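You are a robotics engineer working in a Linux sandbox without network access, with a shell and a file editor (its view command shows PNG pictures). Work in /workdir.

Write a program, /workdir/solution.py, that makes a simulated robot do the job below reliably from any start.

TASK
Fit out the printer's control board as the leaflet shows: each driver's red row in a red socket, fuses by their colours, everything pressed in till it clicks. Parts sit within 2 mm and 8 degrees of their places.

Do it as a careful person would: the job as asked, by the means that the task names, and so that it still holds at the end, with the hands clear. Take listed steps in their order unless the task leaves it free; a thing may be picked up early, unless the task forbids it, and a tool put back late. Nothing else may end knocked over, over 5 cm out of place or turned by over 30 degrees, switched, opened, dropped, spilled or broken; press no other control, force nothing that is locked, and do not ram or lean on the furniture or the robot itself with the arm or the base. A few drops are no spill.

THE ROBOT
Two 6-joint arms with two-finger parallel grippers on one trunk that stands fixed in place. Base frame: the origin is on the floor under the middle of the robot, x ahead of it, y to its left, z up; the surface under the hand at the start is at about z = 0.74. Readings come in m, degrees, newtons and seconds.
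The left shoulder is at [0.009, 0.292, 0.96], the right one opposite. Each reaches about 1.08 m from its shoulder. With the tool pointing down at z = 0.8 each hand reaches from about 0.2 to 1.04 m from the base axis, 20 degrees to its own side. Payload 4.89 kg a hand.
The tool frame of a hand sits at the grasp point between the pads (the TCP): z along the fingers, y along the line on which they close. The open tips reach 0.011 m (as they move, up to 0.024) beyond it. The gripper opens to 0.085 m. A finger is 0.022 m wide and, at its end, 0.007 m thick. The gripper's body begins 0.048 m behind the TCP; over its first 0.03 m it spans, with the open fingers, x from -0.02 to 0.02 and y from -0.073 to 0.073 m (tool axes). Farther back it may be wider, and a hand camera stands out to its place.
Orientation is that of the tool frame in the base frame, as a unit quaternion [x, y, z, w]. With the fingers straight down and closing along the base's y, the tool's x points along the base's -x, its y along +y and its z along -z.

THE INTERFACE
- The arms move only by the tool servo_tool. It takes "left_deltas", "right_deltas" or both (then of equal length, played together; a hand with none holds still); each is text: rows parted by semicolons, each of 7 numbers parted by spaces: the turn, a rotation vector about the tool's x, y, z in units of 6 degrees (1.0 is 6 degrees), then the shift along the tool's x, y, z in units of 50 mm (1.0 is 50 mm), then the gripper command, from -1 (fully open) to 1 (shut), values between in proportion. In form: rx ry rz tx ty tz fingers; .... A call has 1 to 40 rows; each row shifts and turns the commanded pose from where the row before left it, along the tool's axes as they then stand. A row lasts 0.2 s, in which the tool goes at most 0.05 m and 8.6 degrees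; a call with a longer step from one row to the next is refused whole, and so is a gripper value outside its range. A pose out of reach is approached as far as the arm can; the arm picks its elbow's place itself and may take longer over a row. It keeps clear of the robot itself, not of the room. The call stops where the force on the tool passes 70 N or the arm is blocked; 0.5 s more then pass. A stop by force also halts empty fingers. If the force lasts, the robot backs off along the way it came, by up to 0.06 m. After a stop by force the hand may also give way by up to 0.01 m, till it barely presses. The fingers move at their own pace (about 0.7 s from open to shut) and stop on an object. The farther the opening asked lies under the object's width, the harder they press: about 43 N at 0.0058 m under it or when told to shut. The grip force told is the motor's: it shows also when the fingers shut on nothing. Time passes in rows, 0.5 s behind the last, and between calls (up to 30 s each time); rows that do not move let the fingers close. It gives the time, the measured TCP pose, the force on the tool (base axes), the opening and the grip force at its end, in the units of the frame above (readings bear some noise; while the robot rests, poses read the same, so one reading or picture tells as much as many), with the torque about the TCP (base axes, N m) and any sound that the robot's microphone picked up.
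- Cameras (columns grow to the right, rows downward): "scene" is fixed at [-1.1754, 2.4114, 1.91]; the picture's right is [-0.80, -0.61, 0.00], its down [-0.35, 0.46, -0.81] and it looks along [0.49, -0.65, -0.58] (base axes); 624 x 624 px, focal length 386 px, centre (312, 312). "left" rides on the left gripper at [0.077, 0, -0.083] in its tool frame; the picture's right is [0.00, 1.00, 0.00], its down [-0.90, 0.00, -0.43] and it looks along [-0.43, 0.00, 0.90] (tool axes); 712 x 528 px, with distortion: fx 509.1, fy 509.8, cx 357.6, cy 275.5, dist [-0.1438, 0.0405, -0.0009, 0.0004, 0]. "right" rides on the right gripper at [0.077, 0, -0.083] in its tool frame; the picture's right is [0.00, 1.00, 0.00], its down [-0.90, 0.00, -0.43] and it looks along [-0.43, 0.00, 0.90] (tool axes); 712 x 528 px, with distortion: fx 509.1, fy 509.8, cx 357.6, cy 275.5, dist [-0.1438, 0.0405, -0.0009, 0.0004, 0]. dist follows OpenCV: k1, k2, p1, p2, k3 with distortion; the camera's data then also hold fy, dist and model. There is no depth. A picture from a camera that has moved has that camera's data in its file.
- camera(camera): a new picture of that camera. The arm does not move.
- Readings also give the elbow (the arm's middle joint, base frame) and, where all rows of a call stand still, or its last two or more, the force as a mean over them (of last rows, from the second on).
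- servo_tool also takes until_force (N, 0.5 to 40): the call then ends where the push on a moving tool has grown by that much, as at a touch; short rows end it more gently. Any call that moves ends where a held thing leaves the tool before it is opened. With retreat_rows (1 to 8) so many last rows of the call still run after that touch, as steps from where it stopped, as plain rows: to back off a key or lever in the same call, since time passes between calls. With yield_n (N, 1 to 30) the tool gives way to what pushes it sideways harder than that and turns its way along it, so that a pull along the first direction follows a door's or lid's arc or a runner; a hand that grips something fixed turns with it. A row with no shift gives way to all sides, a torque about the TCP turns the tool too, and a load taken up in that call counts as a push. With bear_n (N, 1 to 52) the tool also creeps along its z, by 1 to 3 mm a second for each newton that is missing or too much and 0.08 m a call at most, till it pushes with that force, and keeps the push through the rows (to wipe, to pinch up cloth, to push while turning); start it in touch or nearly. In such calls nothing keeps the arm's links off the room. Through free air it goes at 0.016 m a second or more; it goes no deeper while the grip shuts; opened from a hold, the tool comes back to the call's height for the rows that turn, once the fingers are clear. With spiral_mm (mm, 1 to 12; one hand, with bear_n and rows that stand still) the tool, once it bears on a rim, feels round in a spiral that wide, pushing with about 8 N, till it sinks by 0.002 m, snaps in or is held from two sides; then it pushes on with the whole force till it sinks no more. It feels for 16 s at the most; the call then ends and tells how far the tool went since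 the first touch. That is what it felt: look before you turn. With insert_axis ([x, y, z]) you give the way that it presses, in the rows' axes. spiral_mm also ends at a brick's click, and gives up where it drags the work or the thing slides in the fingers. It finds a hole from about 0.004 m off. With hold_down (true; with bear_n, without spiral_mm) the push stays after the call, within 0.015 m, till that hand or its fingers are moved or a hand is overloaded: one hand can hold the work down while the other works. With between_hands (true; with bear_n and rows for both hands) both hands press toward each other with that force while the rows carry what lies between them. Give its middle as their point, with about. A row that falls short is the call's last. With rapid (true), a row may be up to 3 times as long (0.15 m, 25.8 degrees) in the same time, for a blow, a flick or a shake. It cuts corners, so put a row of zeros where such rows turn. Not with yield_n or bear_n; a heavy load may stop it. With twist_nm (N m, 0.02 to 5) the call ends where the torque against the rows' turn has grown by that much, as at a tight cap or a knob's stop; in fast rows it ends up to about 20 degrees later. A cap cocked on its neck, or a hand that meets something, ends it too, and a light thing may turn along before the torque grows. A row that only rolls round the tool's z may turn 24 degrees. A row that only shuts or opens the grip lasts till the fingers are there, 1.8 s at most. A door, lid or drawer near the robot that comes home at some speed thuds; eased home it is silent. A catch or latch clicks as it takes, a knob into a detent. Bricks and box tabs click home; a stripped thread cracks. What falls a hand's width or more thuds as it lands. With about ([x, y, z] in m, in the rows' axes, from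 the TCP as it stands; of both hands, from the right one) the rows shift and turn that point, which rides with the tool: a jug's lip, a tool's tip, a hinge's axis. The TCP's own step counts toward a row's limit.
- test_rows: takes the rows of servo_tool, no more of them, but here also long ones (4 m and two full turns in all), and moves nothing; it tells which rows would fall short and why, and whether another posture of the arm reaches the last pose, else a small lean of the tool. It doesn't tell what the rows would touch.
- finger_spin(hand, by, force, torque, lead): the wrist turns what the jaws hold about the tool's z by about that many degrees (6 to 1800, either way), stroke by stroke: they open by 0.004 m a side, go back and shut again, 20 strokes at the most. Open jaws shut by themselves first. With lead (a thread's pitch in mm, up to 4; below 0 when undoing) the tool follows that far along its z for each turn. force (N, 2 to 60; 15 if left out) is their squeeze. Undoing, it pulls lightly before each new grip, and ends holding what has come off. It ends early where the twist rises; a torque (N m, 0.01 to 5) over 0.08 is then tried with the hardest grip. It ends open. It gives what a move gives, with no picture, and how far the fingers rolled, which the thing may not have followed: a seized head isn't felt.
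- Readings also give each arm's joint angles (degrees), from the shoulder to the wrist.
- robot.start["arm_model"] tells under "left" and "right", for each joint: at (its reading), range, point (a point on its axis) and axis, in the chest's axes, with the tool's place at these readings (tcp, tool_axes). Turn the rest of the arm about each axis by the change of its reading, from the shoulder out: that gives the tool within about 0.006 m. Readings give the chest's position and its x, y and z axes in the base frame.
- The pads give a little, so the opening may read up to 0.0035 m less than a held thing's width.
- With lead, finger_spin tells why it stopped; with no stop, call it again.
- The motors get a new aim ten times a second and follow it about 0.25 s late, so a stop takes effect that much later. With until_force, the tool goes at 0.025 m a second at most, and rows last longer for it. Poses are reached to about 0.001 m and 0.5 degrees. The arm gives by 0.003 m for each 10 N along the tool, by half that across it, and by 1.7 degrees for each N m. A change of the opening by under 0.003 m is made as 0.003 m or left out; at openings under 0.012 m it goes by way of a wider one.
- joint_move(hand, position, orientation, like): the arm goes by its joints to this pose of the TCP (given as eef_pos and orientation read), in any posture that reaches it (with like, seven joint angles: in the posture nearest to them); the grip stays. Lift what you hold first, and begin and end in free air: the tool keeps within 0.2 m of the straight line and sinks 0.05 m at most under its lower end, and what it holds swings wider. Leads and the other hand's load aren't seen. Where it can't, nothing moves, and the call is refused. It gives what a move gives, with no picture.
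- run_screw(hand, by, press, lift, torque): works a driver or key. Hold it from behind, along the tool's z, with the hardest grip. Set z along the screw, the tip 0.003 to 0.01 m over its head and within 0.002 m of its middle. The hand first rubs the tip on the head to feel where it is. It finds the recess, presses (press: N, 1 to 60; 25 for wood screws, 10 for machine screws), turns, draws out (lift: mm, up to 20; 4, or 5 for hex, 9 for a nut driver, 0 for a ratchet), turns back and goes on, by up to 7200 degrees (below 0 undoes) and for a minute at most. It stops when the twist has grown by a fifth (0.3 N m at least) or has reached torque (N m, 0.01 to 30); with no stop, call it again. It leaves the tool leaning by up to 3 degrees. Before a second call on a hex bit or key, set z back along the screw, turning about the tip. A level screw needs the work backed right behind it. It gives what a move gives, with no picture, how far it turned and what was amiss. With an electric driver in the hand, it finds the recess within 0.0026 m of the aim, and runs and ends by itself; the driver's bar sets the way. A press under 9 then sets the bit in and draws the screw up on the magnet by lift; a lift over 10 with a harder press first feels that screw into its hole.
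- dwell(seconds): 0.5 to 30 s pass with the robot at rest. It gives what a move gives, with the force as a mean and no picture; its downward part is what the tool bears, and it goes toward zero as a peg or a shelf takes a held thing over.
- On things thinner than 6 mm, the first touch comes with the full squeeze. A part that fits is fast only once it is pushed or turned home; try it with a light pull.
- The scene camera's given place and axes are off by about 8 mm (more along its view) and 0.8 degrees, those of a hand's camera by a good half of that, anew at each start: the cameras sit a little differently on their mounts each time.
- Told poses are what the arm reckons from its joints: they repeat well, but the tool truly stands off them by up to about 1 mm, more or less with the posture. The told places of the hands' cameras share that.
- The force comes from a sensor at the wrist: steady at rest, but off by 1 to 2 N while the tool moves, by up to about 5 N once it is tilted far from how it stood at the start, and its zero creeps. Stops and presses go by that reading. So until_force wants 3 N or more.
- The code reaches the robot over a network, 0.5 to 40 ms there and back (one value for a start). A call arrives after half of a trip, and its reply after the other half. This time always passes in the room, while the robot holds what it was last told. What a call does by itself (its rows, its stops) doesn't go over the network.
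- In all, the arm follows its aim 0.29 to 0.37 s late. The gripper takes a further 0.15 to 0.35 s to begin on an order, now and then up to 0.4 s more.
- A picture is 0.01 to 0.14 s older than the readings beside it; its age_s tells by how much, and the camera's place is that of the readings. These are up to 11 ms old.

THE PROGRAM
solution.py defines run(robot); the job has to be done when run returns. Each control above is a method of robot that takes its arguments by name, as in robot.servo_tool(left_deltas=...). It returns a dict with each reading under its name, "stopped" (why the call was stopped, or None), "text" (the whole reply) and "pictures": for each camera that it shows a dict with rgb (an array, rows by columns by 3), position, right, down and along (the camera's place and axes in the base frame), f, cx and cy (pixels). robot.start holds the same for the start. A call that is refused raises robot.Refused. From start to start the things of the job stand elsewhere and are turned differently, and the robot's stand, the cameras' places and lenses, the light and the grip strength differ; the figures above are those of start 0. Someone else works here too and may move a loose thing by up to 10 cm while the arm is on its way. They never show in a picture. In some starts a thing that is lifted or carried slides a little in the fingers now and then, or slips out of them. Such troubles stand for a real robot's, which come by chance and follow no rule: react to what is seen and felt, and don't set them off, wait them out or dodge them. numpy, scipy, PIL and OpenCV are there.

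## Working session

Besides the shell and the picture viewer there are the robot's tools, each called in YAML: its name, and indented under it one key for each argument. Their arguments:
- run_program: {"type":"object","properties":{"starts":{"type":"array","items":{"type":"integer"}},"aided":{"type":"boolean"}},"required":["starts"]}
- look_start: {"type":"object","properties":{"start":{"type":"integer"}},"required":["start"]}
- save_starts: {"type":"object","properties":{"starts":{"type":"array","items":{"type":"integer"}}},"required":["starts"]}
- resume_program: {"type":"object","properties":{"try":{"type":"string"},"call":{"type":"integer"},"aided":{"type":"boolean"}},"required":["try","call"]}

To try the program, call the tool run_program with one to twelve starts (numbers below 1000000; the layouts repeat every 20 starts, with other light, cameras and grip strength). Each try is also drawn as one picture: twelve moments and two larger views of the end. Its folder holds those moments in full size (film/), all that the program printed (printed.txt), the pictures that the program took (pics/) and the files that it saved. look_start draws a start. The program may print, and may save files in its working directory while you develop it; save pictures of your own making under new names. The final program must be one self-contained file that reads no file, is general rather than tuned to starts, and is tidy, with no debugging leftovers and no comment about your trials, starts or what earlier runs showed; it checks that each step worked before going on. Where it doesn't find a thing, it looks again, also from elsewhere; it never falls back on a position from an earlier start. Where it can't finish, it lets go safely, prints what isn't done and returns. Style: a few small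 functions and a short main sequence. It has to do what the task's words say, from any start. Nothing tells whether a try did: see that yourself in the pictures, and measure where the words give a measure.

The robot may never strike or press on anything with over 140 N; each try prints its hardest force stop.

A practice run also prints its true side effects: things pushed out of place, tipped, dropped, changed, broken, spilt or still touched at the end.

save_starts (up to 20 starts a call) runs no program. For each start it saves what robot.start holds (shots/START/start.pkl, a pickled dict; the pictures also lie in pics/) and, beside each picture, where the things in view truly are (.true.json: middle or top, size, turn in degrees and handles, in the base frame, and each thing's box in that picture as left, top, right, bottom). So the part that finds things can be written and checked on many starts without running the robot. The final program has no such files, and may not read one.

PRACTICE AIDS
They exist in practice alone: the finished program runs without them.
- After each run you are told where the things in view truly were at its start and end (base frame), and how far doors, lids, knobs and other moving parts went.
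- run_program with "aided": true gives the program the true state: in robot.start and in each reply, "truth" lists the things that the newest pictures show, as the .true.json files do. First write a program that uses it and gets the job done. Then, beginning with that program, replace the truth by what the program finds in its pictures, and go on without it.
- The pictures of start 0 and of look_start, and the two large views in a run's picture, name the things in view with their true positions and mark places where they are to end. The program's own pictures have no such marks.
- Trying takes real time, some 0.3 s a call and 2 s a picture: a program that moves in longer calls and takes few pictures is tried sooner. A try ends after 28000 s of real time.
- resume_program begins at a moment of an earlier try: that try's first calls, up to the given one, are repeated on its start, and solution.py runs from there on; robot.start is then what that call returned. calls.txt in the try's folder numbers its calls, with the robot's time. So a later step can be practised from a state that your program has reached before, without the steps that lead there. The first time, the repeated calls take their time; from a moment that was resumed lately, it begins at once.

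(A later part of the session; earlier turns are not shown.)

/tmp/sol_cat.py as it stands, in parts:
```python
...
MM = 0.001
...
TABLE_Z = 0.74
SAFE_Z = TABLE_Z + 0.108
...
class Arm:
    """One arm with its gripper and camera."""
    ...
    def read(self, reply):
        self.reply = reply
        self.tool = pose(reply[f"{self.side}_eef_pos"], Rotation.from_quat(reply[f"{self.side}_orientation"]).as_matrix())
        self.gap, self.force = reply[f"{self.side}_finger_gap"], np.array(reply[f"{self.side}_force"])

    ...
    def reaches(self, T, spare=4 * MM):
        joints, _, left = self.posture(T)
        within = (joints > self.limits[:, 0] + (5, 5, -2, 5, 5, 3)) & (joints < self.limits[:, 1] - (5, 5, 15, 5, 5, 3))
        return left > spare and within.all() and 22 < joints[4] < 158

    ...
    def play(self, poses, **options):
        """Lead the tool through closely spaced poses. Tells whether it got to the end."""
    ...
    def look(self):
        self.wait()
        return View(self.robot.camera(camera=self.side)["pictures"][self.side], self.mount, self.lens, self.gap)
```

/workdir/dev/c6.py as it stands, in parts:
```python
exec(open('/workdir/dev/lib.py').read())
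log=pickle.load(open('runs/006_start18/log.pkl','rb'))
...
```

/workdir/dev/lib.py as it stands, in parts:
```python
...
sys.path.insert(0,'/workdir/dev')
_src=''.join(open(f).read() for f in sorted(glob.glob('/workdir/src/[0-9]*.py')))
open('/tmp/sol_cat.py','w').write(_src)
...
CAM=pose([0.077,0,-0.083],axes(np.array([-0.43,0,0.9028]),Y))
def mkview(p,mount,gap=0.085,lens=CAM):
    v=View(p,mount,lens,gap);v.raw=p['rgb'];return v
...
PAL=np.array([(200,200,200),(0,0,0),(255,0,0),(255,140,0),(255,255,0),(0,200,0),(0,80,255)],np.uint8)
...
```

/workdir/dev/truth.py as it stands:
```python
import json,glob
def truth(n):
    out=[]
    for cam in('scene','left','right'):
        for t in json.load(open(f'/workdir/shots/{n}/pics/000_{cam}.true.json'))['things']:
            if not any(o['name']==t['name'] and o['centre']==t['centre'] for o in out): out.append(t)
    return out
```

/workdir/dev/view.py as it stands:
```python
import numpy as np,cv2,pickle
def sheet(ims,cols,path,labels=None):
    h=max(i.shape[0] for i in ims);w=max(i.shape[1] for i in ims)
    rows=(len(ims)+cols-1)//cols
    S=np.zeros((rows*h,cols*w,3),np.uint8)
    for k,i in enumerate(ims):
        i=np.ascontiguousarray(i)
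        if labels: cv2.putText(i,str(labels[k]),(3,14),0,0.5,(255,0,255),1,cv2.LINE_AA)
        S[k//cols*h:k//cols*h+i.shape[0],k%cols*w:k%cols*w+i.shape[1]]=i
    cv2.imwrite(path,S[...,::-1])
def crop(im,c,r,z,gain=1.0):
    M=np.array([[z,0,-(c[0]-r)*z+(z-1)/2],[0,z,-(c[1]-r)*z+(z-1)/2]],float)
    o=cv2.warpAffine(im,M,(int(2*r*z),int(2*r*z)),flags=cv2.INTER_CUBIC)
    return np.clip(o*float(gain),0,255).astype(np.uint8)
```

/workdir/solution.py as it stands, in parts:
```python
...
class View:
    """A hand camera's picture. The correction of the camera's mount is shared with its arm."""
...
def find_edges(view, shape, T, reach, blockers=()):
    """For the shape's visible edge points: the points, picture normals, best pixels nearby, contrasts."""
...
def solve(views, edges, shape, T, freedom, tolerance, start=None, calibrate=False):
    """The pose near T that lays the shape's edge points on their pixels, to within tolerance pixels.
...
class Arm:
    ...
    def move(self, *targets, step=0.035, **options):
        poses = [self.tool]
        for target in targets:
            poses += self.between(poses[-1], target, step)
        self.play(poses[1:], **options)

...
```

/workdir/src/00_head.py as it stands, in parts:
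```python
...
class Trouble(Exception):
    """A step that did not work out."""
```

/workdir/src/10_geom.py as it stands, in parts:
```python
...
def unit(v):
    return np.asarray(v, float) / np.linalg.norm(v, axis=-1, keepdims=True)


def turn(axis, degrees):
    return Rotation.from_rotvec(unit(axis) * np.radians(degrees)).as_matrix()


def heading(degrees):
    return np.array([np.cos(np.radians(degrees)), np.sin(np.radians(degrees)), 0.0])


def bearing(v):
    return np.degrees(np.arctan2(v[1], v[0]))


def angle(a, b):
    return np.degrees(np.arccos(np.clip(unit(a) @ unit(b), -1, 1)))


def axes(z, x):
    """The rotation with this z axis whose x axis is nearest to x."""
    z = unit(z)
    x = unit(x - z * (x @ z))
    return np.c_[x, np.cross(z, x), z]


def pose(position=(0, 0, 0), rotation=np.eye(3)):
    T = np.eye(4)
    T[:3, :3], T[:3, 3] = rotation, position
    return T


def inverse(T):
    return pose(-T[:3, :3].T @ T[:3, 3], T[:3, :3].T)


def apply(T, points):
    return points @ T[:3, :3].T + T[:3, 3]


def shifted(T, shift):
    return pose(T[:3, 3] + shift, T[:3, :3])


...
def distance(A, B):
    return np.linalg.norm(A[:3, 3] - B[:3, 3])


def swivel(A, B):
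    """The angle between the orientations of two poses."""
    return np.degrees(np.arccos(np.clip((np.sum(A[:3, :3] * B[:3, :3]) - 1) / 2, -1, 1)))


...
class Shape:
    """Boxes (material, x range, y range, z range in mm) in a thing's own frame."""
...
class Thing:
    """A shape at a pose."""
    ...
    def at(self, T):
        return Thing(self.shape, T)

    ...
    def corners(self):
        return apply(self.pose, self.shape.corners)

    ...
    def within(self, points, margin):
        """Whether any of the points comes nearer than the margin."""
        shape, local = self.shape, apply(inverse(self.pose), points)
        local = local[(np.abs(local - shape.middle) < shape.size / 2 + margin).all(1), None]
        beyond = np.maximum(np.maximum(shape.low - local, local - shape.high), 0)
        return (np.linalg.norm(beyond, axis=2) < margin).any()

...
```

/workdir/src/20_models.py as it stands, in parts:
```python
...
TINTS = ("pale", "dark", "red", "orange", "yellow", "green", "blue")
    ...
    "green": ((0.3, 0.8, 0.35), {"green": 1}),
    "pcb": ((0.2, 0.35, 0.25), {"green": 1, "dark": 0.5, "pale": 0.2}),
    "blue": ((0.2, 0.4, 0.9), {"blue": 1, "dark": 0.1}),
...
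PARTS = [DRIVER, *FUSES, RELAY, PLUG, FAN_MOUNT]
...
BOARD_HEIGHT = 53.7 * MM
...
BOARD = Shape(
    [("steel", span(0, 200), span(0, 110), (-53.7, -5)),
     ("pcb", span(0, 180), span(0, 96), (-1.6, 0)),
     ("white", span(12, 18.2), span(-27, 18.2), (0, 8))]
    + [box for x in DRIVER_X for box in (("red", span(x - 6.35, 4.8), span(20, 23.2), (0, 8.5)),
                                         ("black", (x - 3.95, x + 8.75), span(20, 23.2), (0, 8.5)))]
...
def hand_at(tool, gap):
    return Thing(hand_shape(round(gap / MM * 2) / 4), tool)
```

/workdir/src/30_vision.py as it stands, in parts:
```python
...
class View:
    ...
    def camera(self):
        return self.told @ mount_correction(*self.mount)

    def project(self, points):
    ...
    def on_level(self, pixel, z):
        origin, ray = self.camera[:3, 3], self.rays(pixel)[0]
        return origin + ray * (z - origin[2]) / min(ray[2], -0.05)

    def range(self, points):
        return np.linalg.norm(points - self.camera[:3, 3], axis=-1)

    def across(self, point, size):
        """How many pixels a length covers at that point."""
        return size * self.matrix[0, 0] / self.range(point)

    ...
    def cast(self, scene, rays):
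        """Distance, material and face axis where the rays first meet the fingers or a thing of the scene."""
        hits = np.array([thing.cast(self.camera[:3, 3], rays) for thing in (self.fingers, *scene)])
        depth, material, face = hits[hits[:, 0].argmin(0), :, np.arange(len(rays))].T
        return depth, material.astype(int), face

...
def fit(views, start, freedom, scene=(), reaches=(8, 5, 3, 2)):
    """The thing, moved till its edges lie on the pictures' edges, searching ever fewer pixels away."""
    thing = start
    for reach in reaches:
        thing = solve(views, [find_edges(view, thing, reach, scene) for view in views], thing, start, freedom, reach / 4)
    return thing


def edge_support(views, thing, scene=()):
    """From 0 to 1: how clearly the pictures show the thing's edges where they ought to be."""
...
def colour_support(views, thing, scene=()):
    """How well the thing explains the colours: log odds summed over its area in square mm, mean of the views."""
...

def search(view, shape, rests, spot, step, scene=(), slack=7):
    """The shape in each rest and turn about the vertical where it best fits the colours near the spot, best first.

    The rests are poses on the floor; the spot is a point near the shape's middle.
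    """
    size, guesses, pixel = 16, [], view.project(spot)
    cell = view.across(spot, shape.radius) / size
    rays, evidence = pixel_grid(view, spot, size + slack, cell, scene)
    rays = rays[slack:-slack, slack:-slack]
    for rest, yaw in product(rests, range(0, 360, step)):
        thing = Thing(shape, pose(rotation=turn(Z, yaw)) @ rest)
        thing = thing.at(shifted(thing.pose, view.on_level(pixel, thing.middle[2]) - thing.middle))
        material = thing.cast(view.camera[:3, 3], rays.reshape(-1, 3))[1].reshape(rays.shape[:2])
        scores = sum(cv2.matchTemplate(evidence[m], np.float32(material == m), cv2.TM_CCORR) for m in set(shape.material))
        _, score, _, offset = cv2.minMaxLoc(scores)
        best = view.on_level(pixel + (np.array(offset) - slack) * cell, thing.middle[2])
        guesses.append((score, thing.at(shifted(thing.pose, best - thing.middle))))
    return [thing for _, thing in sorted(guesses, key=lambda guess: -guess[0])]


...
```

```bash
cd /workdir; cat >> src/30_vision.py <<'E'
def distinct(guesses, count):
    """The first few guesses that are turned differently."""
    kept = []
    for guess in guesses:
        if len(kept) < count and all(swivel(guess.pose, other.pose) > 30 for other in kept):
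            kept.append(guess)
    return kept


def find_board(view, shape):
    """The board as one picture shows it, or None."""
    green = cv2.blur(np.float32(view.tint == TINTS.index("green")), (121, 121))
    spot = view.on_level(cv2.minMaxLoc(green)[3], TABLE_Z + BOARD_HEIGHT / 2)
    guesses = search(view, shape, [pose((TABLE_Z + BOARD_HEIGHT) * Z)], spot, 6)
    boards = [fit([view], guess, (0.3, 0.3, 5, 8, 8, 2), reaches=(16, 10, 6, 3, 2)) for guess in distinct(guesses, 2)]
    board = max(boards, key=lambda board: edge_support([view], board))
    print("board", board.middle * 1e3, bearing(board.pose[:3, 0]), [(edge_support([view], b), colour_support([view], b)) for b in boards])  # DBG
    return board if edge_support([view], board) > 0.3 and colour_support([view], board) > 3000 else None


E
cat > src/50_bench.py <<'E'
# ---------------------------------------------------------------- the bench

DOWN = axes(-Z, -X)


class Bench:
    """The working arm, and what it knows of the table and the things on it."""

    def __init__(self, arm, board=None):
        self.arm, self.board = arm, board
        self.table = self.held = None
        self.loose, self.clutter = [], []

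    def scene(self, without=None):
        return [thing for thing in (self.board, *self.loose, *self.clutter) if thing and thing is not without]

    def raised(self, T):
        """The pose, lifted if need be till the hand and its load pass over everything on the table."""
        points = hand_at(T, 0.03).corners
        if self.held:
            points = np.r_[points, apply(T, self.held.corners)]
        overhang = np.maximum(-apply(inverse(self.table.pose), points)[:, 0] - 0.01, 0) if self.table else 0
        return shifted(T, max((SAFE_Z - 2.5 * overhang - points[:, 2]).max(), 0) * Z)

    def travel(self, T):
        """Go up, and across to above the pose."""
        arm = self.arm
        start, end = self.raised(arm.aim), self.raised(T)
        centre = (start[:3, 3] + end[:3, 3]) / 2 - arm.base
        home = pose([*(arm.base + 0.7 * heading(bearing(centre)))[:2], SAFE_Z + 0.04], turn(Z, bearing(centre)) @ DOWN)
        for stops in ([start, end], [start, home, end]):
            path = [self.raised(P) for A, B in zip(stops, stops[1:]) for P in arm.between(A, B, 0.028)]
            if all(arm.reaches(P, 0) for P in path):
                break
        if not arm.play(arm.between(arm.aim, start, 0.015) + path):
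            raise Trouble(f"the way was blocked: {arm.reply['stopped']}")

    def look_at(self, target, away, earlier=()):
        """A view of the target from about that far away: from above, or else unlike the earlier views."""
        arm, options = self.arm, []
        for yaw, pitch in product(range(0, 360, 15), range(-20, 51, 10)):
            R = turn(Z, yaw) @ turn(Y, pitch) @ DOWN
            sight = R @ arm.lens[:3, :3] @ unit([0, -0.1, 1])
            T = pose(target - away * sight - R @ arm.lens[:3, 3], R)
            T = shifted(T, sight * distance(T, self.raised(T)) / sight[2])
            news = [2 * min(angle(sight, target - view.camera[:3, 3]), 35) + 0.4 * min(swivel(T, view.tool), 90)
                    for view in earlier]
            options.append((angle(sight, -Z) + 0.15 * swivel(T, arm.aim) - min(news, default=0), T))
        around = target + 0.012 * np.array([X, -X, Y, -Y])
        for _, T in sorted(options, key=lambda option: option[0]):
            eye = apply(T, arm.lens[:3, 3])
            hidden = self.board and target[2] < TABLE_Z + 0.03 and self.board.cast(eye, unit(around - eye))[1].any()
            if arm.reaches(T, 0.01) and not hidden and not (self.table and self.table.within(hand_at(T, 0.085).corners, MM)):
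                self.travel(T)
                return arm.look()
        raise Trouble("there is no view of the place")

    def look_around(self, target, away, count):
        views = []
        while len(views) < count:
            views.append(self.look_at(target, away, views))
        return views


def choose_arm(robot):
    """Look for the board with both hands. The nearer arm is to work, and the other makes room."""
    benches = [Bench(Arm(robot, side)) for side in ("left", "right")]
    between = np.mean([bench.arm.tool[:3, 3] for bench in benches], 0)
    for aside, bench in product((0, -0.3, 0.3), benches):
        arm, target = bench.arm, (between + 0.28 * X + aside * Y) * (1, 1, 0) + TABLE_Z * Z
        sight = unit(target - arm.aim[:3, 3] - 0.1 * Z)
        R = axes(sight, np.cross(sight, Z)) @ arm.lens[:3, :3].T
        R = axes(R[:, 2], -heading(bearing(sight)))
        bench.travel(pose(arm.aim[:3, 3], axes(R[:, 2], R[:, 0])))
        board = find_board(arm.look(), BOARD)
E
python - <<'E'
exec(open('/workdir/dev/lib.py').read().replace("[0-9]*.py","[0-4]*.py"))
for p in (-20,0,21,40):
    R=turn(Y,p)@axes(-Z,-X);print(p,R[:,2],R[:,0],R@CAM[:3,2],R@CAM[:3,0],R@CAM[:3,3])
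E
```

```text
-20 [ 0.342  0.    -0.94 ] [-0.94   0.    -0.342] [ 0.713  0.    -0.701] [0. 1. 0.] [-0.101  0.     0.052]
0 [ 0.  0. -1.] [-1.  0.  0.] [ 0.43   0.    -0.903] [0. 1. 0.] [-0.077  0.     0.083]
21 [-0.358  0.    -0.934] [-0.934  0.     0.358] [ 0.078  0.    -0.997] [0. 1. 0.] [-0.042  0.     0.105]
40 [-0.643  0.    -0.766] [-0.766  0.     0.643] [-0.251  0.    -0.968] [0. 1. 0.] [-0.006  0.     0.113]
```

```bash
cd /workdir; python - <<'E'
s=open('/workdir/src/50_bench.py').read()
s=s[:s.index('def choose_arm(robot)')]
s+='''def choose_arm(robot):
    """Look for the board with both hands. The nearer arm is to work, and the other makes room."""
    arms = [Arm(robot, side) for side in ("left", "right")]
    ahead = (arms[0].tool + arms[1].tool)[:3, 3] / 2 + 0.28 * X
    for aside, arm in product((0, -0.3, 0.3), arms):
        place = arm.aim[:3, 3]
        arm.move(pose(place, turn(Z, bearing(ahead + aside * Y - place)) @ turn(Y, -20) @ DOWN))
        if board := find_board(arm.look(), BOARD):
            worker, idle = sorted(arms, key=lambda arm: np.linalg.norm(arm.base - board.middle))
            outward = 25 * np.sign(idle.base[1])
            idle.move(pose(idle.base + 0.45 * heading(outward) + 0.16 * Z, turn(Z, outward) @ DOWN))
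            return Bench(worker, board)
    raise Trouble("the board is not to be seen")


def calibrate(bench):
    """Correct the camera's mount so that four views from different sides agree about the board."""
    views, boards = [], []
    for _ in range(12):
        view = bench.look_at(bench.board.pose[:3, 3], 0.25, views)
        if board := find_board(view, bench.board.shape):
            if distance(board.pose, bench.board.pose) > 0.015:
                views, boards = [], []
            views, boards, bench.board = views + [view], boards + [board], board
        if len(views) == 4:
            break
    else:
        raise Trouble("the board does not show clearly")
    start = board = board.at(pose([*board.pose[:2, 3], TABLE_Z + BOARD_HEIGHT], axes(Z, board.pose[:3, 0])))
    for tolerance in (8, 2, 0.7, 0.5):
        edges = [find_edges(view, own if tolerance > 1 else board, 2, ()) for view, own in zip(views, boards)]
        board = solve(views, edges, board, start, (0.05, 0.05, 3, 5, 5, 0.01), tolerance, calibrate=True)
    bench.board = board
    print("calibrated", board.middle * 1e3, bearing(board.pose[:3, 0]), np.degrees(bench.arm.mount[:3]), bench.arm.mount[3:] * 1e3, [round(edge_support([v], board), 2) for v in views])  # DBG
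    return views


'''
open('/workdir/src/50_bench.py','w').write(s)
E
cat > dev/trace.py <<'E'


# ---------------------------------------------------------------- development only
import pickle, time, traceback
np.set_printoptions(precision=2, suppress=True, linewidth=170)
_LOG = dict(calls=[], views=[], notes=[])
_print = print
def print(*a):
    _print(f"[{len(_LOG['calls'])}]", *[round(float(x), 3) if isinstance(x, (float, np.floating)) else x for x in a], flush=True)
def show(th): return f"{getattr(th.shape,'name','thing')} {th.middle*1e3} tilt {angle(th.pose[:3,2],Z):.1f} xz {th.pose[2,0]:.2f} yz {th.pose[2,1]:.2f} yaw {bearing(th.pose[:3,2 if abs(th.pose[2,2])<.7 else 0]):.1f} low {th.corners[:,2].min()*1e3-740:.1f}"
def keep(tag, *things, **more):
    _LOG['notes'].append((len(_LOG['calls']), tag, [(getattr(t.shape, 'name', None), t.shape.boxes, t.pose) for t in things if t], more))
class _Robot:
    def __init__(self, robot): self._r = robot; self.start = robot.start; self.Refused = robot.Refused
    def __getattr__(self, name):
        def call(**k):
            r = getattr(self._r, name)(**k)
            _LOG['calls'].append((name, k, {a: b for a, b in r.items() if a != 'pictures'}))
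            return r
        return call
_view = View.__init__
def _init(self, picture, mount, lens, gap):
    _view(self, picture, mount, lens, gap); self.n = len(_LOG['calls'])
    _LOG['views'].append(dict(n=self.n, mount=mount, lens=lens, gap=gap))
View.__init__ = _init
_run = run
def run(robot):
    t = time.process_time()
    try: _run(_Robot(robot))
    finally:
        _LOG['start'] = {a: b for a, b in robot.start.items() if a != 'pictures'}
        pickle.dump(_LOG, open('trace.pkl', 'wb')); print('cpu', time.process_time() - t)
E
cat > dev/mk.sh <<'E'
#!/bin/bash
# usage: mk.sh [experiment.py]  -> solution.py = sources + (experiment or main) + tracing
cd /workdir; cat $(ls src/[0-8]*.py) "${1:-src/90_main.py}" dev/trace.py > solution.py
E
cat > dev/e3.py <<'E'
def run(robot):
    bench = choose_arm(robot)
    calibrate(bench)
    keep('board', bench.board)
    c = bench.board.middle * (1, 1, 0) + TABLE_Z * Z
    b = 45 if bench.arm.side == 'left' else 0
    f, l = heading(b), heading(b + 90)
    c = c + f * (0.62 - c @ f)
    for side, depth in [(0.27, 0.08), (0, 0.08), (-0.27, 0.08), (-0.27, 0.3), (0, 0.3), (0.27, 0.3)]:
        bench.look_at(c + side * l + depth * f, 0.33)
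E
dev/mk.sh dev/e3.py
```

```text
(no output)
```

run_program:
  starts: [0,5]

```text
start 0: the program crashed; ended at 66 s after 41 calls; force stops 0; side effects: none; picture: runs/009_start0/film.png
truly, at the start (base frame, m): control unit middle [0.875, -0.177, 0.786], turned -94.0 degrees; stepper driver middle [0.713, -0.037, 0.747], turned 156.0 degrees; stepper driver middle [0.707, 0.043, 0.747], turned 89.0 degrees; stepper driver middle [0.778, -0.039, 0.747], turned -31.0 degrees; stepper driver middle [0.929, 0.033, 0.747], turned -46.0 degrees; stepper driver middle [0.751, 0.007, 0.747], turned -98.0 degrees; red fuse middle [0.939, -0.335, 0.742], turned -55.0 degrees; blue fuse middle [0.699, -0.391, 0.742], turned 91.0 degrees; yellow fuse middle [0.877, -0.451, 0.742], turned -150.0 degrees; relay middle [0.76, -0.448, 0.748], turned 125.0 degrees; terminal plug middle [0.704, -0.264, 0.746], turned 123.0 degrees; terminal plug middle [0.643, -0.378, 0.746], turned -7.0 degrees; fan mount middle [0.681, -0.164, 0.747], turned 35.0 degrees; fuse rack middle [0.802, -0.32, 0.745], turned -90.0 degrees; red tape gun middle [0.816, 0.209, 0.769], turned 10.0 degrees
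truly, at the end (base frame, m): control unit middle [0.875, -0.177, 0.786], turned -94.0 degrees; stepper driver middle [0.713, -0.037, 0.747], turned 156.0 degrees; stepper driver middle [0.707, 0.043, 0.747], turned 89.0 degrees; stepper driver middle [0.778, -0.039, 0.747], turned -31.0 degrees; stepper driver middle [0.929, 0.033, 0.747], turned -46.0 degrees; stepper driver middle [0.751, 0.007, 0.747], turned -98.0 degrees; red fuse middle [0.939, -0.335, 0.742], turned -55.0 degrees; blue fuse middle [0.699, -0.391, 0.742], turned 91.0 degrees; yellow fuse middle [0.877, -0.451, 0.742], turned -150.0 degrees; terminal plug middle [0.704, -0.264, 0.746], turned 123.0 degrees; terminal plug middle [0.643, -0.378, 0.746], turned -7.0 degrees; fan mount middle [0.681, -0.164, 0.747], turned 35.0 degrees; fuse rack middle [0.802, -0.32, 0.745], turned -90.0 degrees; control board leaflet middle [1.083, -0.146, 0.873], turned -92.0 degrees; shipping carton left bottom flap middle [0.7, 0.625, 0.748], turned to 0.0 degrees (shut 90.0, open 0.0); shipping carton front bottom flap middle [0.696, 0.595, 0.742], turned to 0.0 degrees (shut 90.0, open 0.0)
truly, parts that move: shipping carton left bottom flap turns from 90 (shut) to 0 (open) degrees: 0 at the start, 0 to 0 on the way, 0 at the end; shipping carton front bottom flap turns from 90 (shut) to 0 (open) degrees: 0 at the start, 0 to 0 on the way, 0 at the end
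at64(0.6494172516850163), np.float64(33987.02662847943)), (np.float64(0.1737274494060149), np.float64(17114.032518692544))]
[14] board [ 877.44 -172.19  776.65] -93.664 [(np.float64(0.6487161307712982), np.float64(36933.84803459432)), (np.float64(0.4057488508718913), np.float64(21581.166435718533))]
[17] board [ 866.66 -169.38  783.21] -86.882 [(np.float64(0.21885788091728878), np.float64(27793.859234004547)), (np.float64(0.15794755685254538), np.float64(13492.150502882003))]
[20] board [ 873.59 -189.14  781.02] 86.178 [(np.float64(0.21929421550447215), np.float64(27924.610624710185)), (np.float64(0.3250307576576669), np.float64(11309.343323767846))]
[23] board [ 866.73 -174.96  778.71] -93.734 [(np.float64(0.629365314053926), np.float64(2180.436041987141)), (np.float64(0.15424156138414719), np.float64(-5439.157042845752))]
[26] board [ 866.72 -174.97  778.67] -93.726 [(np.float64(0.6236416192944298), np.float64(2331.607590062949)), (np.float64(0.1278872972138663), np.float64(-6079.047325987815))]
[29] board [ 866.73 -174.98  778.7 ] -93.727 [(np.float64(0.6274909015211619), np.float64(1711.1325748491947)), (np.float64(0.15370096377859688), np.float64(-7227.763779971996))]
[32] board [ 866.71 -174.98  778.67] -93.728 [(np.float64(0.6258166432784562), np.float64(2427.1556938413114)), (np.float64(0.15117268108929474), np.float64(-7208.190945379203))]
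[35] board [ 866.72 -174.97  778.68] -93.728 [(np.float64(0.6246427784062186), np.float64(2410.210444161097)), (np.float64(0.13902007501571098), np.float64(-4805.143755115469))]
[38] board [ 866.72 -174.98  778.68] -93.729 [(np.float64(0.6256826792377274), np.float64(1807.8391151761346)), (np.float64(0.1350467456076087), np.float64(-5012.2502632157))]
[41] board [ 866.72 -174.96  778.68] -93.729 [(np.float64(0.6257322095949073), np.float64(2737.471180868877)), (np.float64(0.13388405712259957), np.float64(-5188.5601255691045))]
[41] cpu 13.188
Traceback (most recent call last):
  File "solution.py", line 777, in run
    try: _run(_Robot(robot))
         ~~~~^^^^^^^^^^^^^^^
  File "solution.py", line 741, in run
    calibrate(bench)
    ~~~~~~~~~^^^^^^^
  File "solution.py", line 729, in calibrate
    raise Trouble("the board does not show clearly")
<run_path>.Trouble: the board does not show clearly

start 5: the program crashed; ended at 52 s after 29 calls; force stops 0; side effects: none; picture: runs/009_start5/film.png
truly, at the start (base frame, m): control unit middle [0.684, 0.521, 0.786], turned 96.0 degrees; stepper driver middle [0.558, 0.428, 0.747], turned -113.0 degrees; stepper driver middle [0.42, 0.495, 0.747], turned 52.0 degrees; stepper driver middle [0.523, 0.598, 0.747], turned 34.0 degrees; stepper driver middle [0.457, 0.642, 0.747], turned -99.0 degrees; stepper driver middle [0.596, 0.67, 0.747], turned 88.0 degrees; red fuse middle [0.863, 0.464, 0.742], turned -43.0 degrees; blue fuse middle [0.74, 0.36, 0.745], turned -131.0 degrees; yellow fuse middle [0.842, 0.345, 0.742], turned -135.0 degrees; terminal plug middle [0.631, 0.363, 0.746], turned 172.0 degrees; terminal plug middle [0.817, 0.278, 0.746], turned -116.0 degrees; fan mount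 middle [0.528, 0.363, 0.747], turned 145.0 degrees; red tape gun middle [0.394, 0.76, 0.769], turned 55.0 degrees; control board leaflet middle [0.775, 0.789, 0.873], turned -45.0 degrees; fuse rack middle [0.758, 0.376, 0.745], turned -45.0 degrees
truly, at the end (base frame, m): control unit middle [0.684, 0.521, 0.786], turned 96.0 degrees; red fuse middle [0.863, 0.464, 0.742], turned -43.0 degrees; yellow fuse middle [0.842, 0.345, 0.742], turned -135.0 degrees; relay middle [0.924, 0.295, 0.748], turned -88.0 degrees; terminal plug middle [0.817, 0.278, 0.746], turned -116.0 degrees; fan mount middle [0.528, 0.363, 0.747], turned 145.0 degrees; fuse rack middle [0.758, 0.376, 0.745], turned -45.0 degrees; motor shaft middle [0.432, -0.805, 0.809], turned to -0.0 degrees (shut 0.0, open 360.0); double gear middle [0.566, -0.651, 0.751], turned -135.0 degrees; double gear middle [0.502, -0.714, 0.751], turned -135.0 degrees; control board leaflet middle [0.775, 0.789, 0.873], turned -45.0 degrees; output gear middle [0.566, -0.778, 0.76], turned -135.0 degrees; gearbox frame middle [0.392, -0.845, 0.8], turned -135.0 degrees
truly, parts that move: shipping carton back top flap turns from 90 (shut) to 0 (open) degrees: 0 at the start, 0 to 0 on the way, 0 at the end; motor shaft turns from 0 (shut) to 360 (open) degrees: -0 at the start, -0 to -0 on the way, -0 at the end
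[3] board [682.63 520.27 795.19] 96.096 [(np.float64(0.6623298785467757), np.float64(37932.138970424334)), (np.float64(0.42244947168448255), np.float64(23825.972077749302))]
[7] board [686.76 517.43 795.  ] 96.428 [(np.float64(0.595619555828883), np.float64(13747.39724458403)), (np.float64(0.16036315118218367), np.float64(5314.4494591992425))]
[10] board [683.85 520.22 794.94] 96.352 [(np.float64(0.6205461793542766), np.float64(34914.38040882958)), (np.float64(0.3717119826906739), np.float64(25045.198810178437))]
[13] board [678.09 517.34 790.58] 96.574 [(np.float64(0.6490756781280137), np.float64(33917.95776344988)), (np.float64(0.17788708535496114), np.float64(21294.300244794686))]
[17] board [679.11 526.54 791.43] 96.508 [(np.float64(0.683879204835559), np.float64(26935.252754062545)), (np.float64(0.32063268359348285), np.float64(16920.529399944673))]
[17] calibrated [684.31 519.96 786.35] 96.837 [ 0.02  0.78 -0.3 ] [-2.68 -9.77 14.84] [np.float64(0.2), np.float64(0.27), np.float64(0.2), np.float64(0.19)]
[29] cpu 6.354
Traceback (most recent call last):
  File "solution.py", line 777, in run
    try: _run(_Robot(robot))
         ~~~~^^^^^^^^^^^^^^^
  File "solution.py", line 748, in run
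    bench.look_at(c + side * l + depth * f, 0.33)
    ~~~~~~~~~~~~~^^^^^^^^^^^^^^^^^^^^^^^^^^^^^^^^
  File "solution.py", line 693, in look_at
    raise Trouble("there is no view of the place")
<run_path>.Trouble: there is no view of the place
```

```bash
cd /workdir; cat >> dev/lib.py <<'E'
class Run:
    def __init__(s,name):
        s.dir=glob.glob(f'/workdir/runs/{name}*')[0];s.log=pickle.load(open(s.dir+'/trace.pkl','rb'));s.calls=s.log['calls'];s.ns=[v['n'] for v in s.log['views']]
        s.start=int(s.dir.split('start')[1].split('_')[0])
    def view(s,n,mount=None):
        v=[v for v in s.log['views'] if v['n']==n][0];f=glob.glob(f'{s.dir}/pics/{n:03d}_*.png')[0]
        p=json.load(open(f[:-3]+'json'));p['rgb']=cv2.imread(f)[...,::-1].copy()
        w=mkview(p,v['mount'] if mount is None else mount,v['gap'],v['lens']);w.n=n;return w
    def things(s,tag,before=10**9):
        n=[n for n in s.log['notes'] if n[1]==tag and n[0]<=before][-1];by={p.name:p for p in PARTS}
        return [Thing(by.get(nm) or Shape(b),T) for nm,b,T in n[2]]
E
cat > dev/c7.py <<'E'
exec(open('/workdir/dev/lib.py').read())
r=Run('009_start0');ims=[]
for n in (17,20,23):
    v=r.view(n,np.zeros(6));ims+=[cv2.resize(v.raw,None,fx=.7,fy=.7,interpolation=cv2.INTER_AREA),cv2.resize(PAL[v.tint],None,fx=.7,fy=.7,interpolation=cv2.INTER_AREA)]
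sheet(ims[::2]+ims[1::2],3,'v/a.png')
E
python dev/c7.py; head -5 runs/009_start0/printed.txt | cut -c1-200
```

```text
[3] board [ 870.16 -181.41  784.35] -94.225 [(np.float64(0.6853263054682088), np.float64(21997.43826940748)), (np.float64(0.443359291551586), np.float64(9719.551149023373))]
[7] board [ 872.28 -184.89  778.67] -93.741 [(np.float64(0.650163576946708), np.float64(9111.925856080585)), (np.float64(0.15431586983430223), np.float64(664.9080106866359))]
[10] board [ 870.54 -173.14  776.31] -93.714 [(np.float64(0.6494172516850163), np.float64(33987.02662847943)), (np.float64(0.1737274494060149), np.float64(17114.032518692544))]
[14] board [ 877.44 -172.19  776.65] -93.664 [(np.float64(0.6487161307712982), np.float64(36933.84803459432)), (np.float64(0.4057488508718913), np.float64(21581.166435718533))]
[17] board [ 866.66 -169.38  783.21] -86.882 [(np.float64(0.21885788091728878), np.float64(27793.859234004547)), (np.float64(0.15794755685254538), np.float64(13492.150502882003))]Traceback (most recent call last):
  File "/workdir/dev/c7.py", line 4, in <module>
    v=r.view(n,np.zeros(6));ims+=[cv2.resize(v.raw,None,fx=.7,fy=.7,interpolation=cv2.INTER_AREA),cv2.resize(PAL[v.tint],None,fx=.7,fy=.7,interpolation=cv2.INTER_AREA)]
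  File "<string>", line 28, in view
IndexError: list index out of range
```

View /workdir/v/a.png

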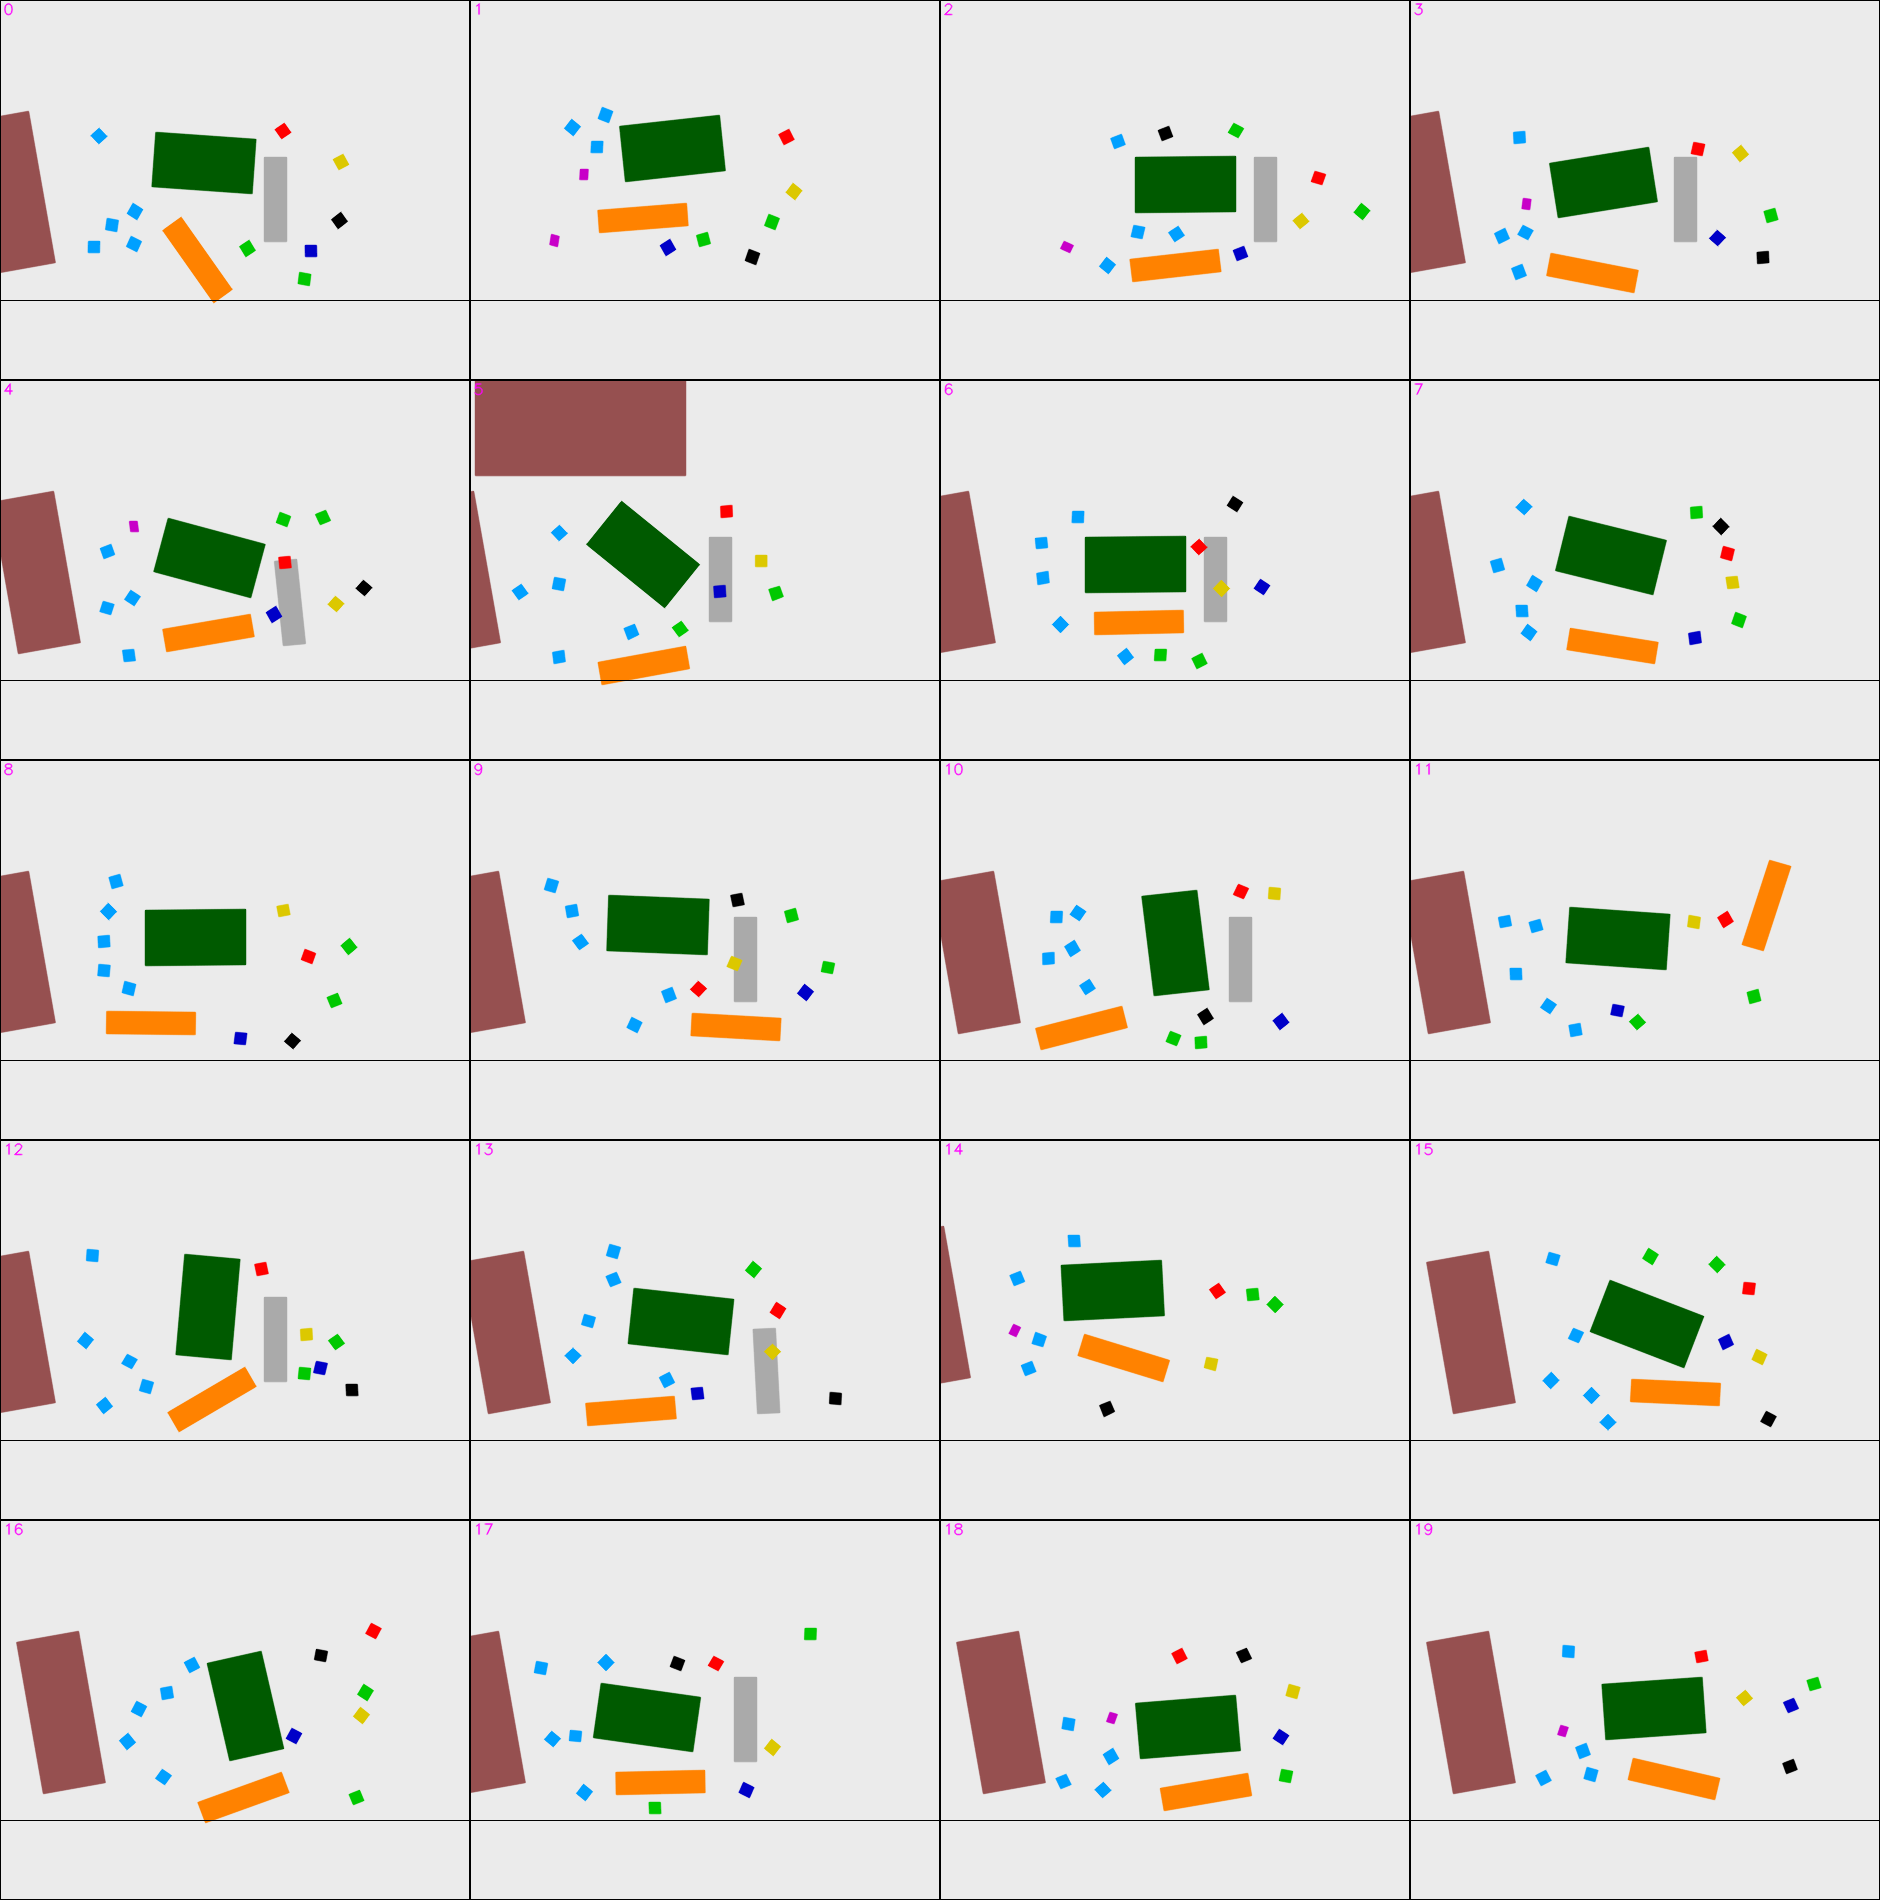

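```bash
cd /workdir; ls runs/009_start0/pics | grep png | tr '\n' ' '; sed -i 's/pics\/{n:03d}_/pics\/{n+1:03d}_/' dev/lib.py; rm v/a.png; python dev/c7.py
```

```text
000_left.png 000_right.png 000_scene.png 003_left.png 008_right.png 012_right.png 017_right.png 021_right.png 024_right.png 028_right.png 031_right.png 035_right.png 038_right.png 042_right.png 045_right.png 049_right.png Traceback (most recent call last):
  File "/workdir/dev/c7.py", line 4, in <module>
    v=r.view(n,np.zeros(6));ims+=[cv2.resize(v.raw,None,fx=.7,fy=.7,interpolation=cv2.INTER_AREA),cv2.resize(PAL[v.tint],None,fx=.7,fy=.7,interpolation=cv2.INTER_AREA)]
  File "<string>", line 28, in view
IndexError: list index out of range
```

```bash
cd /workdir; python - <<'E'
s=open('dev/lib.py').read()
s=s.replace("f=glob.glob(f'{s.dir}/pics/{n+1:03d}_*.png')[0]","f=sorted([f for f in glob.glob(s.dir+'/pics/*.png') if '/000_' not in f],key=lambda f:int(f.split('/')[-1].split('_')[0]))[s.ns.index(n)]")
open('dev/lib.py','w').write(s)
E
python dev/c7.py && ls v/a.png
```

```text
v/a.png
```

View /workdir/v/a.png

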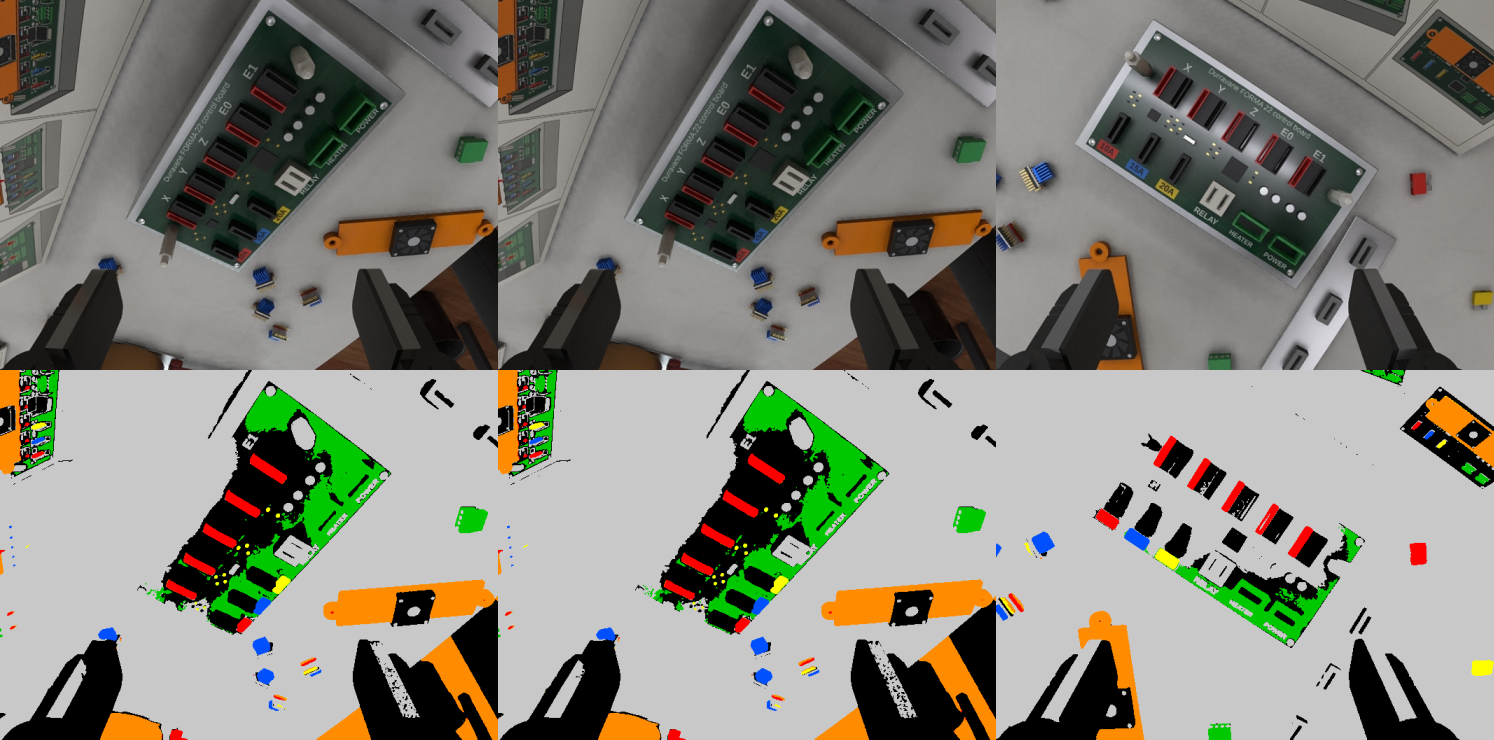

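```bash
cd /workdir; python - <<'E'
import re
def sub(f,a,b):
    s=open(f).read();assert a in s,(f,a);open(f,'w').write(s.replace(a,b))
sub('src/20_models.py','{"green": 1, "dark": 0.5, "pale": 0.2}','{"green": 0.6, "dark": 0.2, "pale": 0.7}')
sub('src/30_vision.py','''def search(view, shape, rests, spot, step, scene=(), slack=7):''','''def search(view, shape, rests, spot, step, scene=()):''')
sub('src/30_vision.py','''    size, guesses, pixel = 16, [], view.project(spot)
    cell = view.across(spot, shape.radius) / size
''','''    size, guesses, pixel = max(16, int(shape.radius / (4 * MM))), [], view.project(spot)
    slack, cell = size * 2 // 3, view.across(spot, shape.radius) / size
''')
sub('src/30_vision.py','''spot, 6)
    boards = [fit([view], guess, (0.3, 0.3, 5, 8, 8, 2), reaches=(16, 10, 6, 3, 2)) for guess in distinct(guesses, 2)]''','''spot, 4)
    boards = [fit([view], guess, (0.3, 0.3, 5, 8, 8, 8), reaches=(16, 12, 8, 5, 3, 2)) for guess in distinct(guesses, 2)]''')
sub('src/30_vision.py','[(edge_support([view], b), colour_support([view], b)) for b in boards])','np.array([(edge_support([view], b), colour_support([view], b)) for b in boards]).ravel())')
sub('src/30_vision.py','edge_support([view], board) > 0.3 and colour_support([view], board) > 3000','edge_support([view], board) > 0.45 and colour_support([view], board) > 3000')
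s=open('src/50_bench.py').read()
s=s[:s.index('def calibrate(bench)')]+'''def calibrate(bench):
    """Correct the camera's mount so that four views from different sides agree about the board."""
    tried, sightings = [], []
    while len(sightings) < 4:
        if len(tried) == 12:
            raise Trouble("the board does not show clearly")
        tried.append(bench.look_at(bench.board.pose[:3, 3], 0.25, tried))
        if board := find_board(tried[-1], bench.board.shape):
            sightings = [(view, seen) for view, seen in sightings if distance(seen.pose, board.pose) < 0.025]
            sightings.append((tried[-1], board))
            bench.board = board
    bench.board = agree(sightings)


'''
open('src/50_bench.py','w').write(s)
open('src/30_vision.py','a').write('''def agree(sightings):
    """The one board that all (view, board) sightings show, once the camera's mount is corrected."""
    views, seen = [view for view, _ in sightings], sightings[-1][1]
    start = board = seen.at(pose([*seen.pose[:2, 3], TABLE_Z + BOARD_HEIGHT], axes(Z, seen.pose[:3, 0])))
    edges = [find_edges(view, seen, 2, ()) for view, seen in sightings]
    for tolerance in (20, 4, 1, 0.5):
        board = solve(views, edges, board, start, (0.05, 0.05, 3, 5, 5, 0.01), tolerance, calibrate=True)
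    print("calibrated", board.middle * 1e3, bearing(board.pose[:3, 0]), np.degrees(views[0].mount[:3]), views[0].mount[3:] * 1e3, np.array([edge_support([v], board) for v in views]))  # DBG
    return board


''')
E
cat > dev/c7.py <<'E'
exec(open('/workdir/dev/lib.py').read())
for name,ns in(('009_start0',(7,10,14,17,23)),('009_start5',(7,10,13,17))):
    r=Run(name);m=np.zeros(6);t=time.time()
    vs=[r.view(n,m) for n in ns];S=[(v,find_board(v,BOARD)) for v in vs];print(time.time()-t)
    b=agree(S);print(time.time()-t)
    for v in vs: f=fit([v],b,(.05,.05,1,2,2,2),reaches=(3,2));print((f.middle-b.middle)*1e3,end=' ')
    print()
E
python dev/c7.py
```

```text
board [ 872.283 -184.886  778.643] -93.74144557754164 [    0.651 17067.501     0.181  4449.007]
board [ 870.58  -173.114  776.226] -93.7003982868771 [    0.652 31329.34      0.336 17509.113]
board [ 877.466 -172.201  776.588] -93.66908230393247 [    0.651 33915.331     0.406 18531.612]
board [ 875.216 -166.693  782.338] -93.83597714303747 [    0.663 28312.028     0.145 11222.654]
board [ 866.729 -174.954  778.688] -93.73281646815445 [    0.629 12025.24      0.155  1865.434]
10.362317085266113
calibrated [ 874.44  -177.152  786.327] -93.80023638311096 [-0.159  0.017  0.022] [ 5.636 -5.677 -8.164] [0.645 0.533 0.578 0.632 0.619]
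10.865920782089233
[-0.057  0.081 -0.129] [-0.015 -0.335 -0.663] [-0.314  0.084 -0.231] [ 0.23  -0.021 -0.184] [ 0.098  0.062 -0.059] 
board [686.754 517.433 795.034] 96.42533202928509 [    0.594 19583.08      0.167  9000.328]
board [683.92  520.293 795.119] 96.33051378073175 [    0.621 31571.485     0.2   20533.887]
board [678.057 517.321 790.664] 96.57058652013653 [    0.65  31808.076     0.185 18707.337]
board [679.096 526.548 791.45 ] 96.5119987274028 [    0.683 27445.347     0.162 15703.785]
9.144952058792114
calibrated [684.295 520.629 786.361] 95.50190104129527 [0.41  0.382 0.968] [-1.559 -3.092  7.854] [0.579 0.449 0.609 0.672]
9.639906167984009
[-0.125  0.076  0.582] [ 0.079 -0.72   0.348] [ 0.315  0.087 -0.298] [0.037 0.078 0.042] 
```

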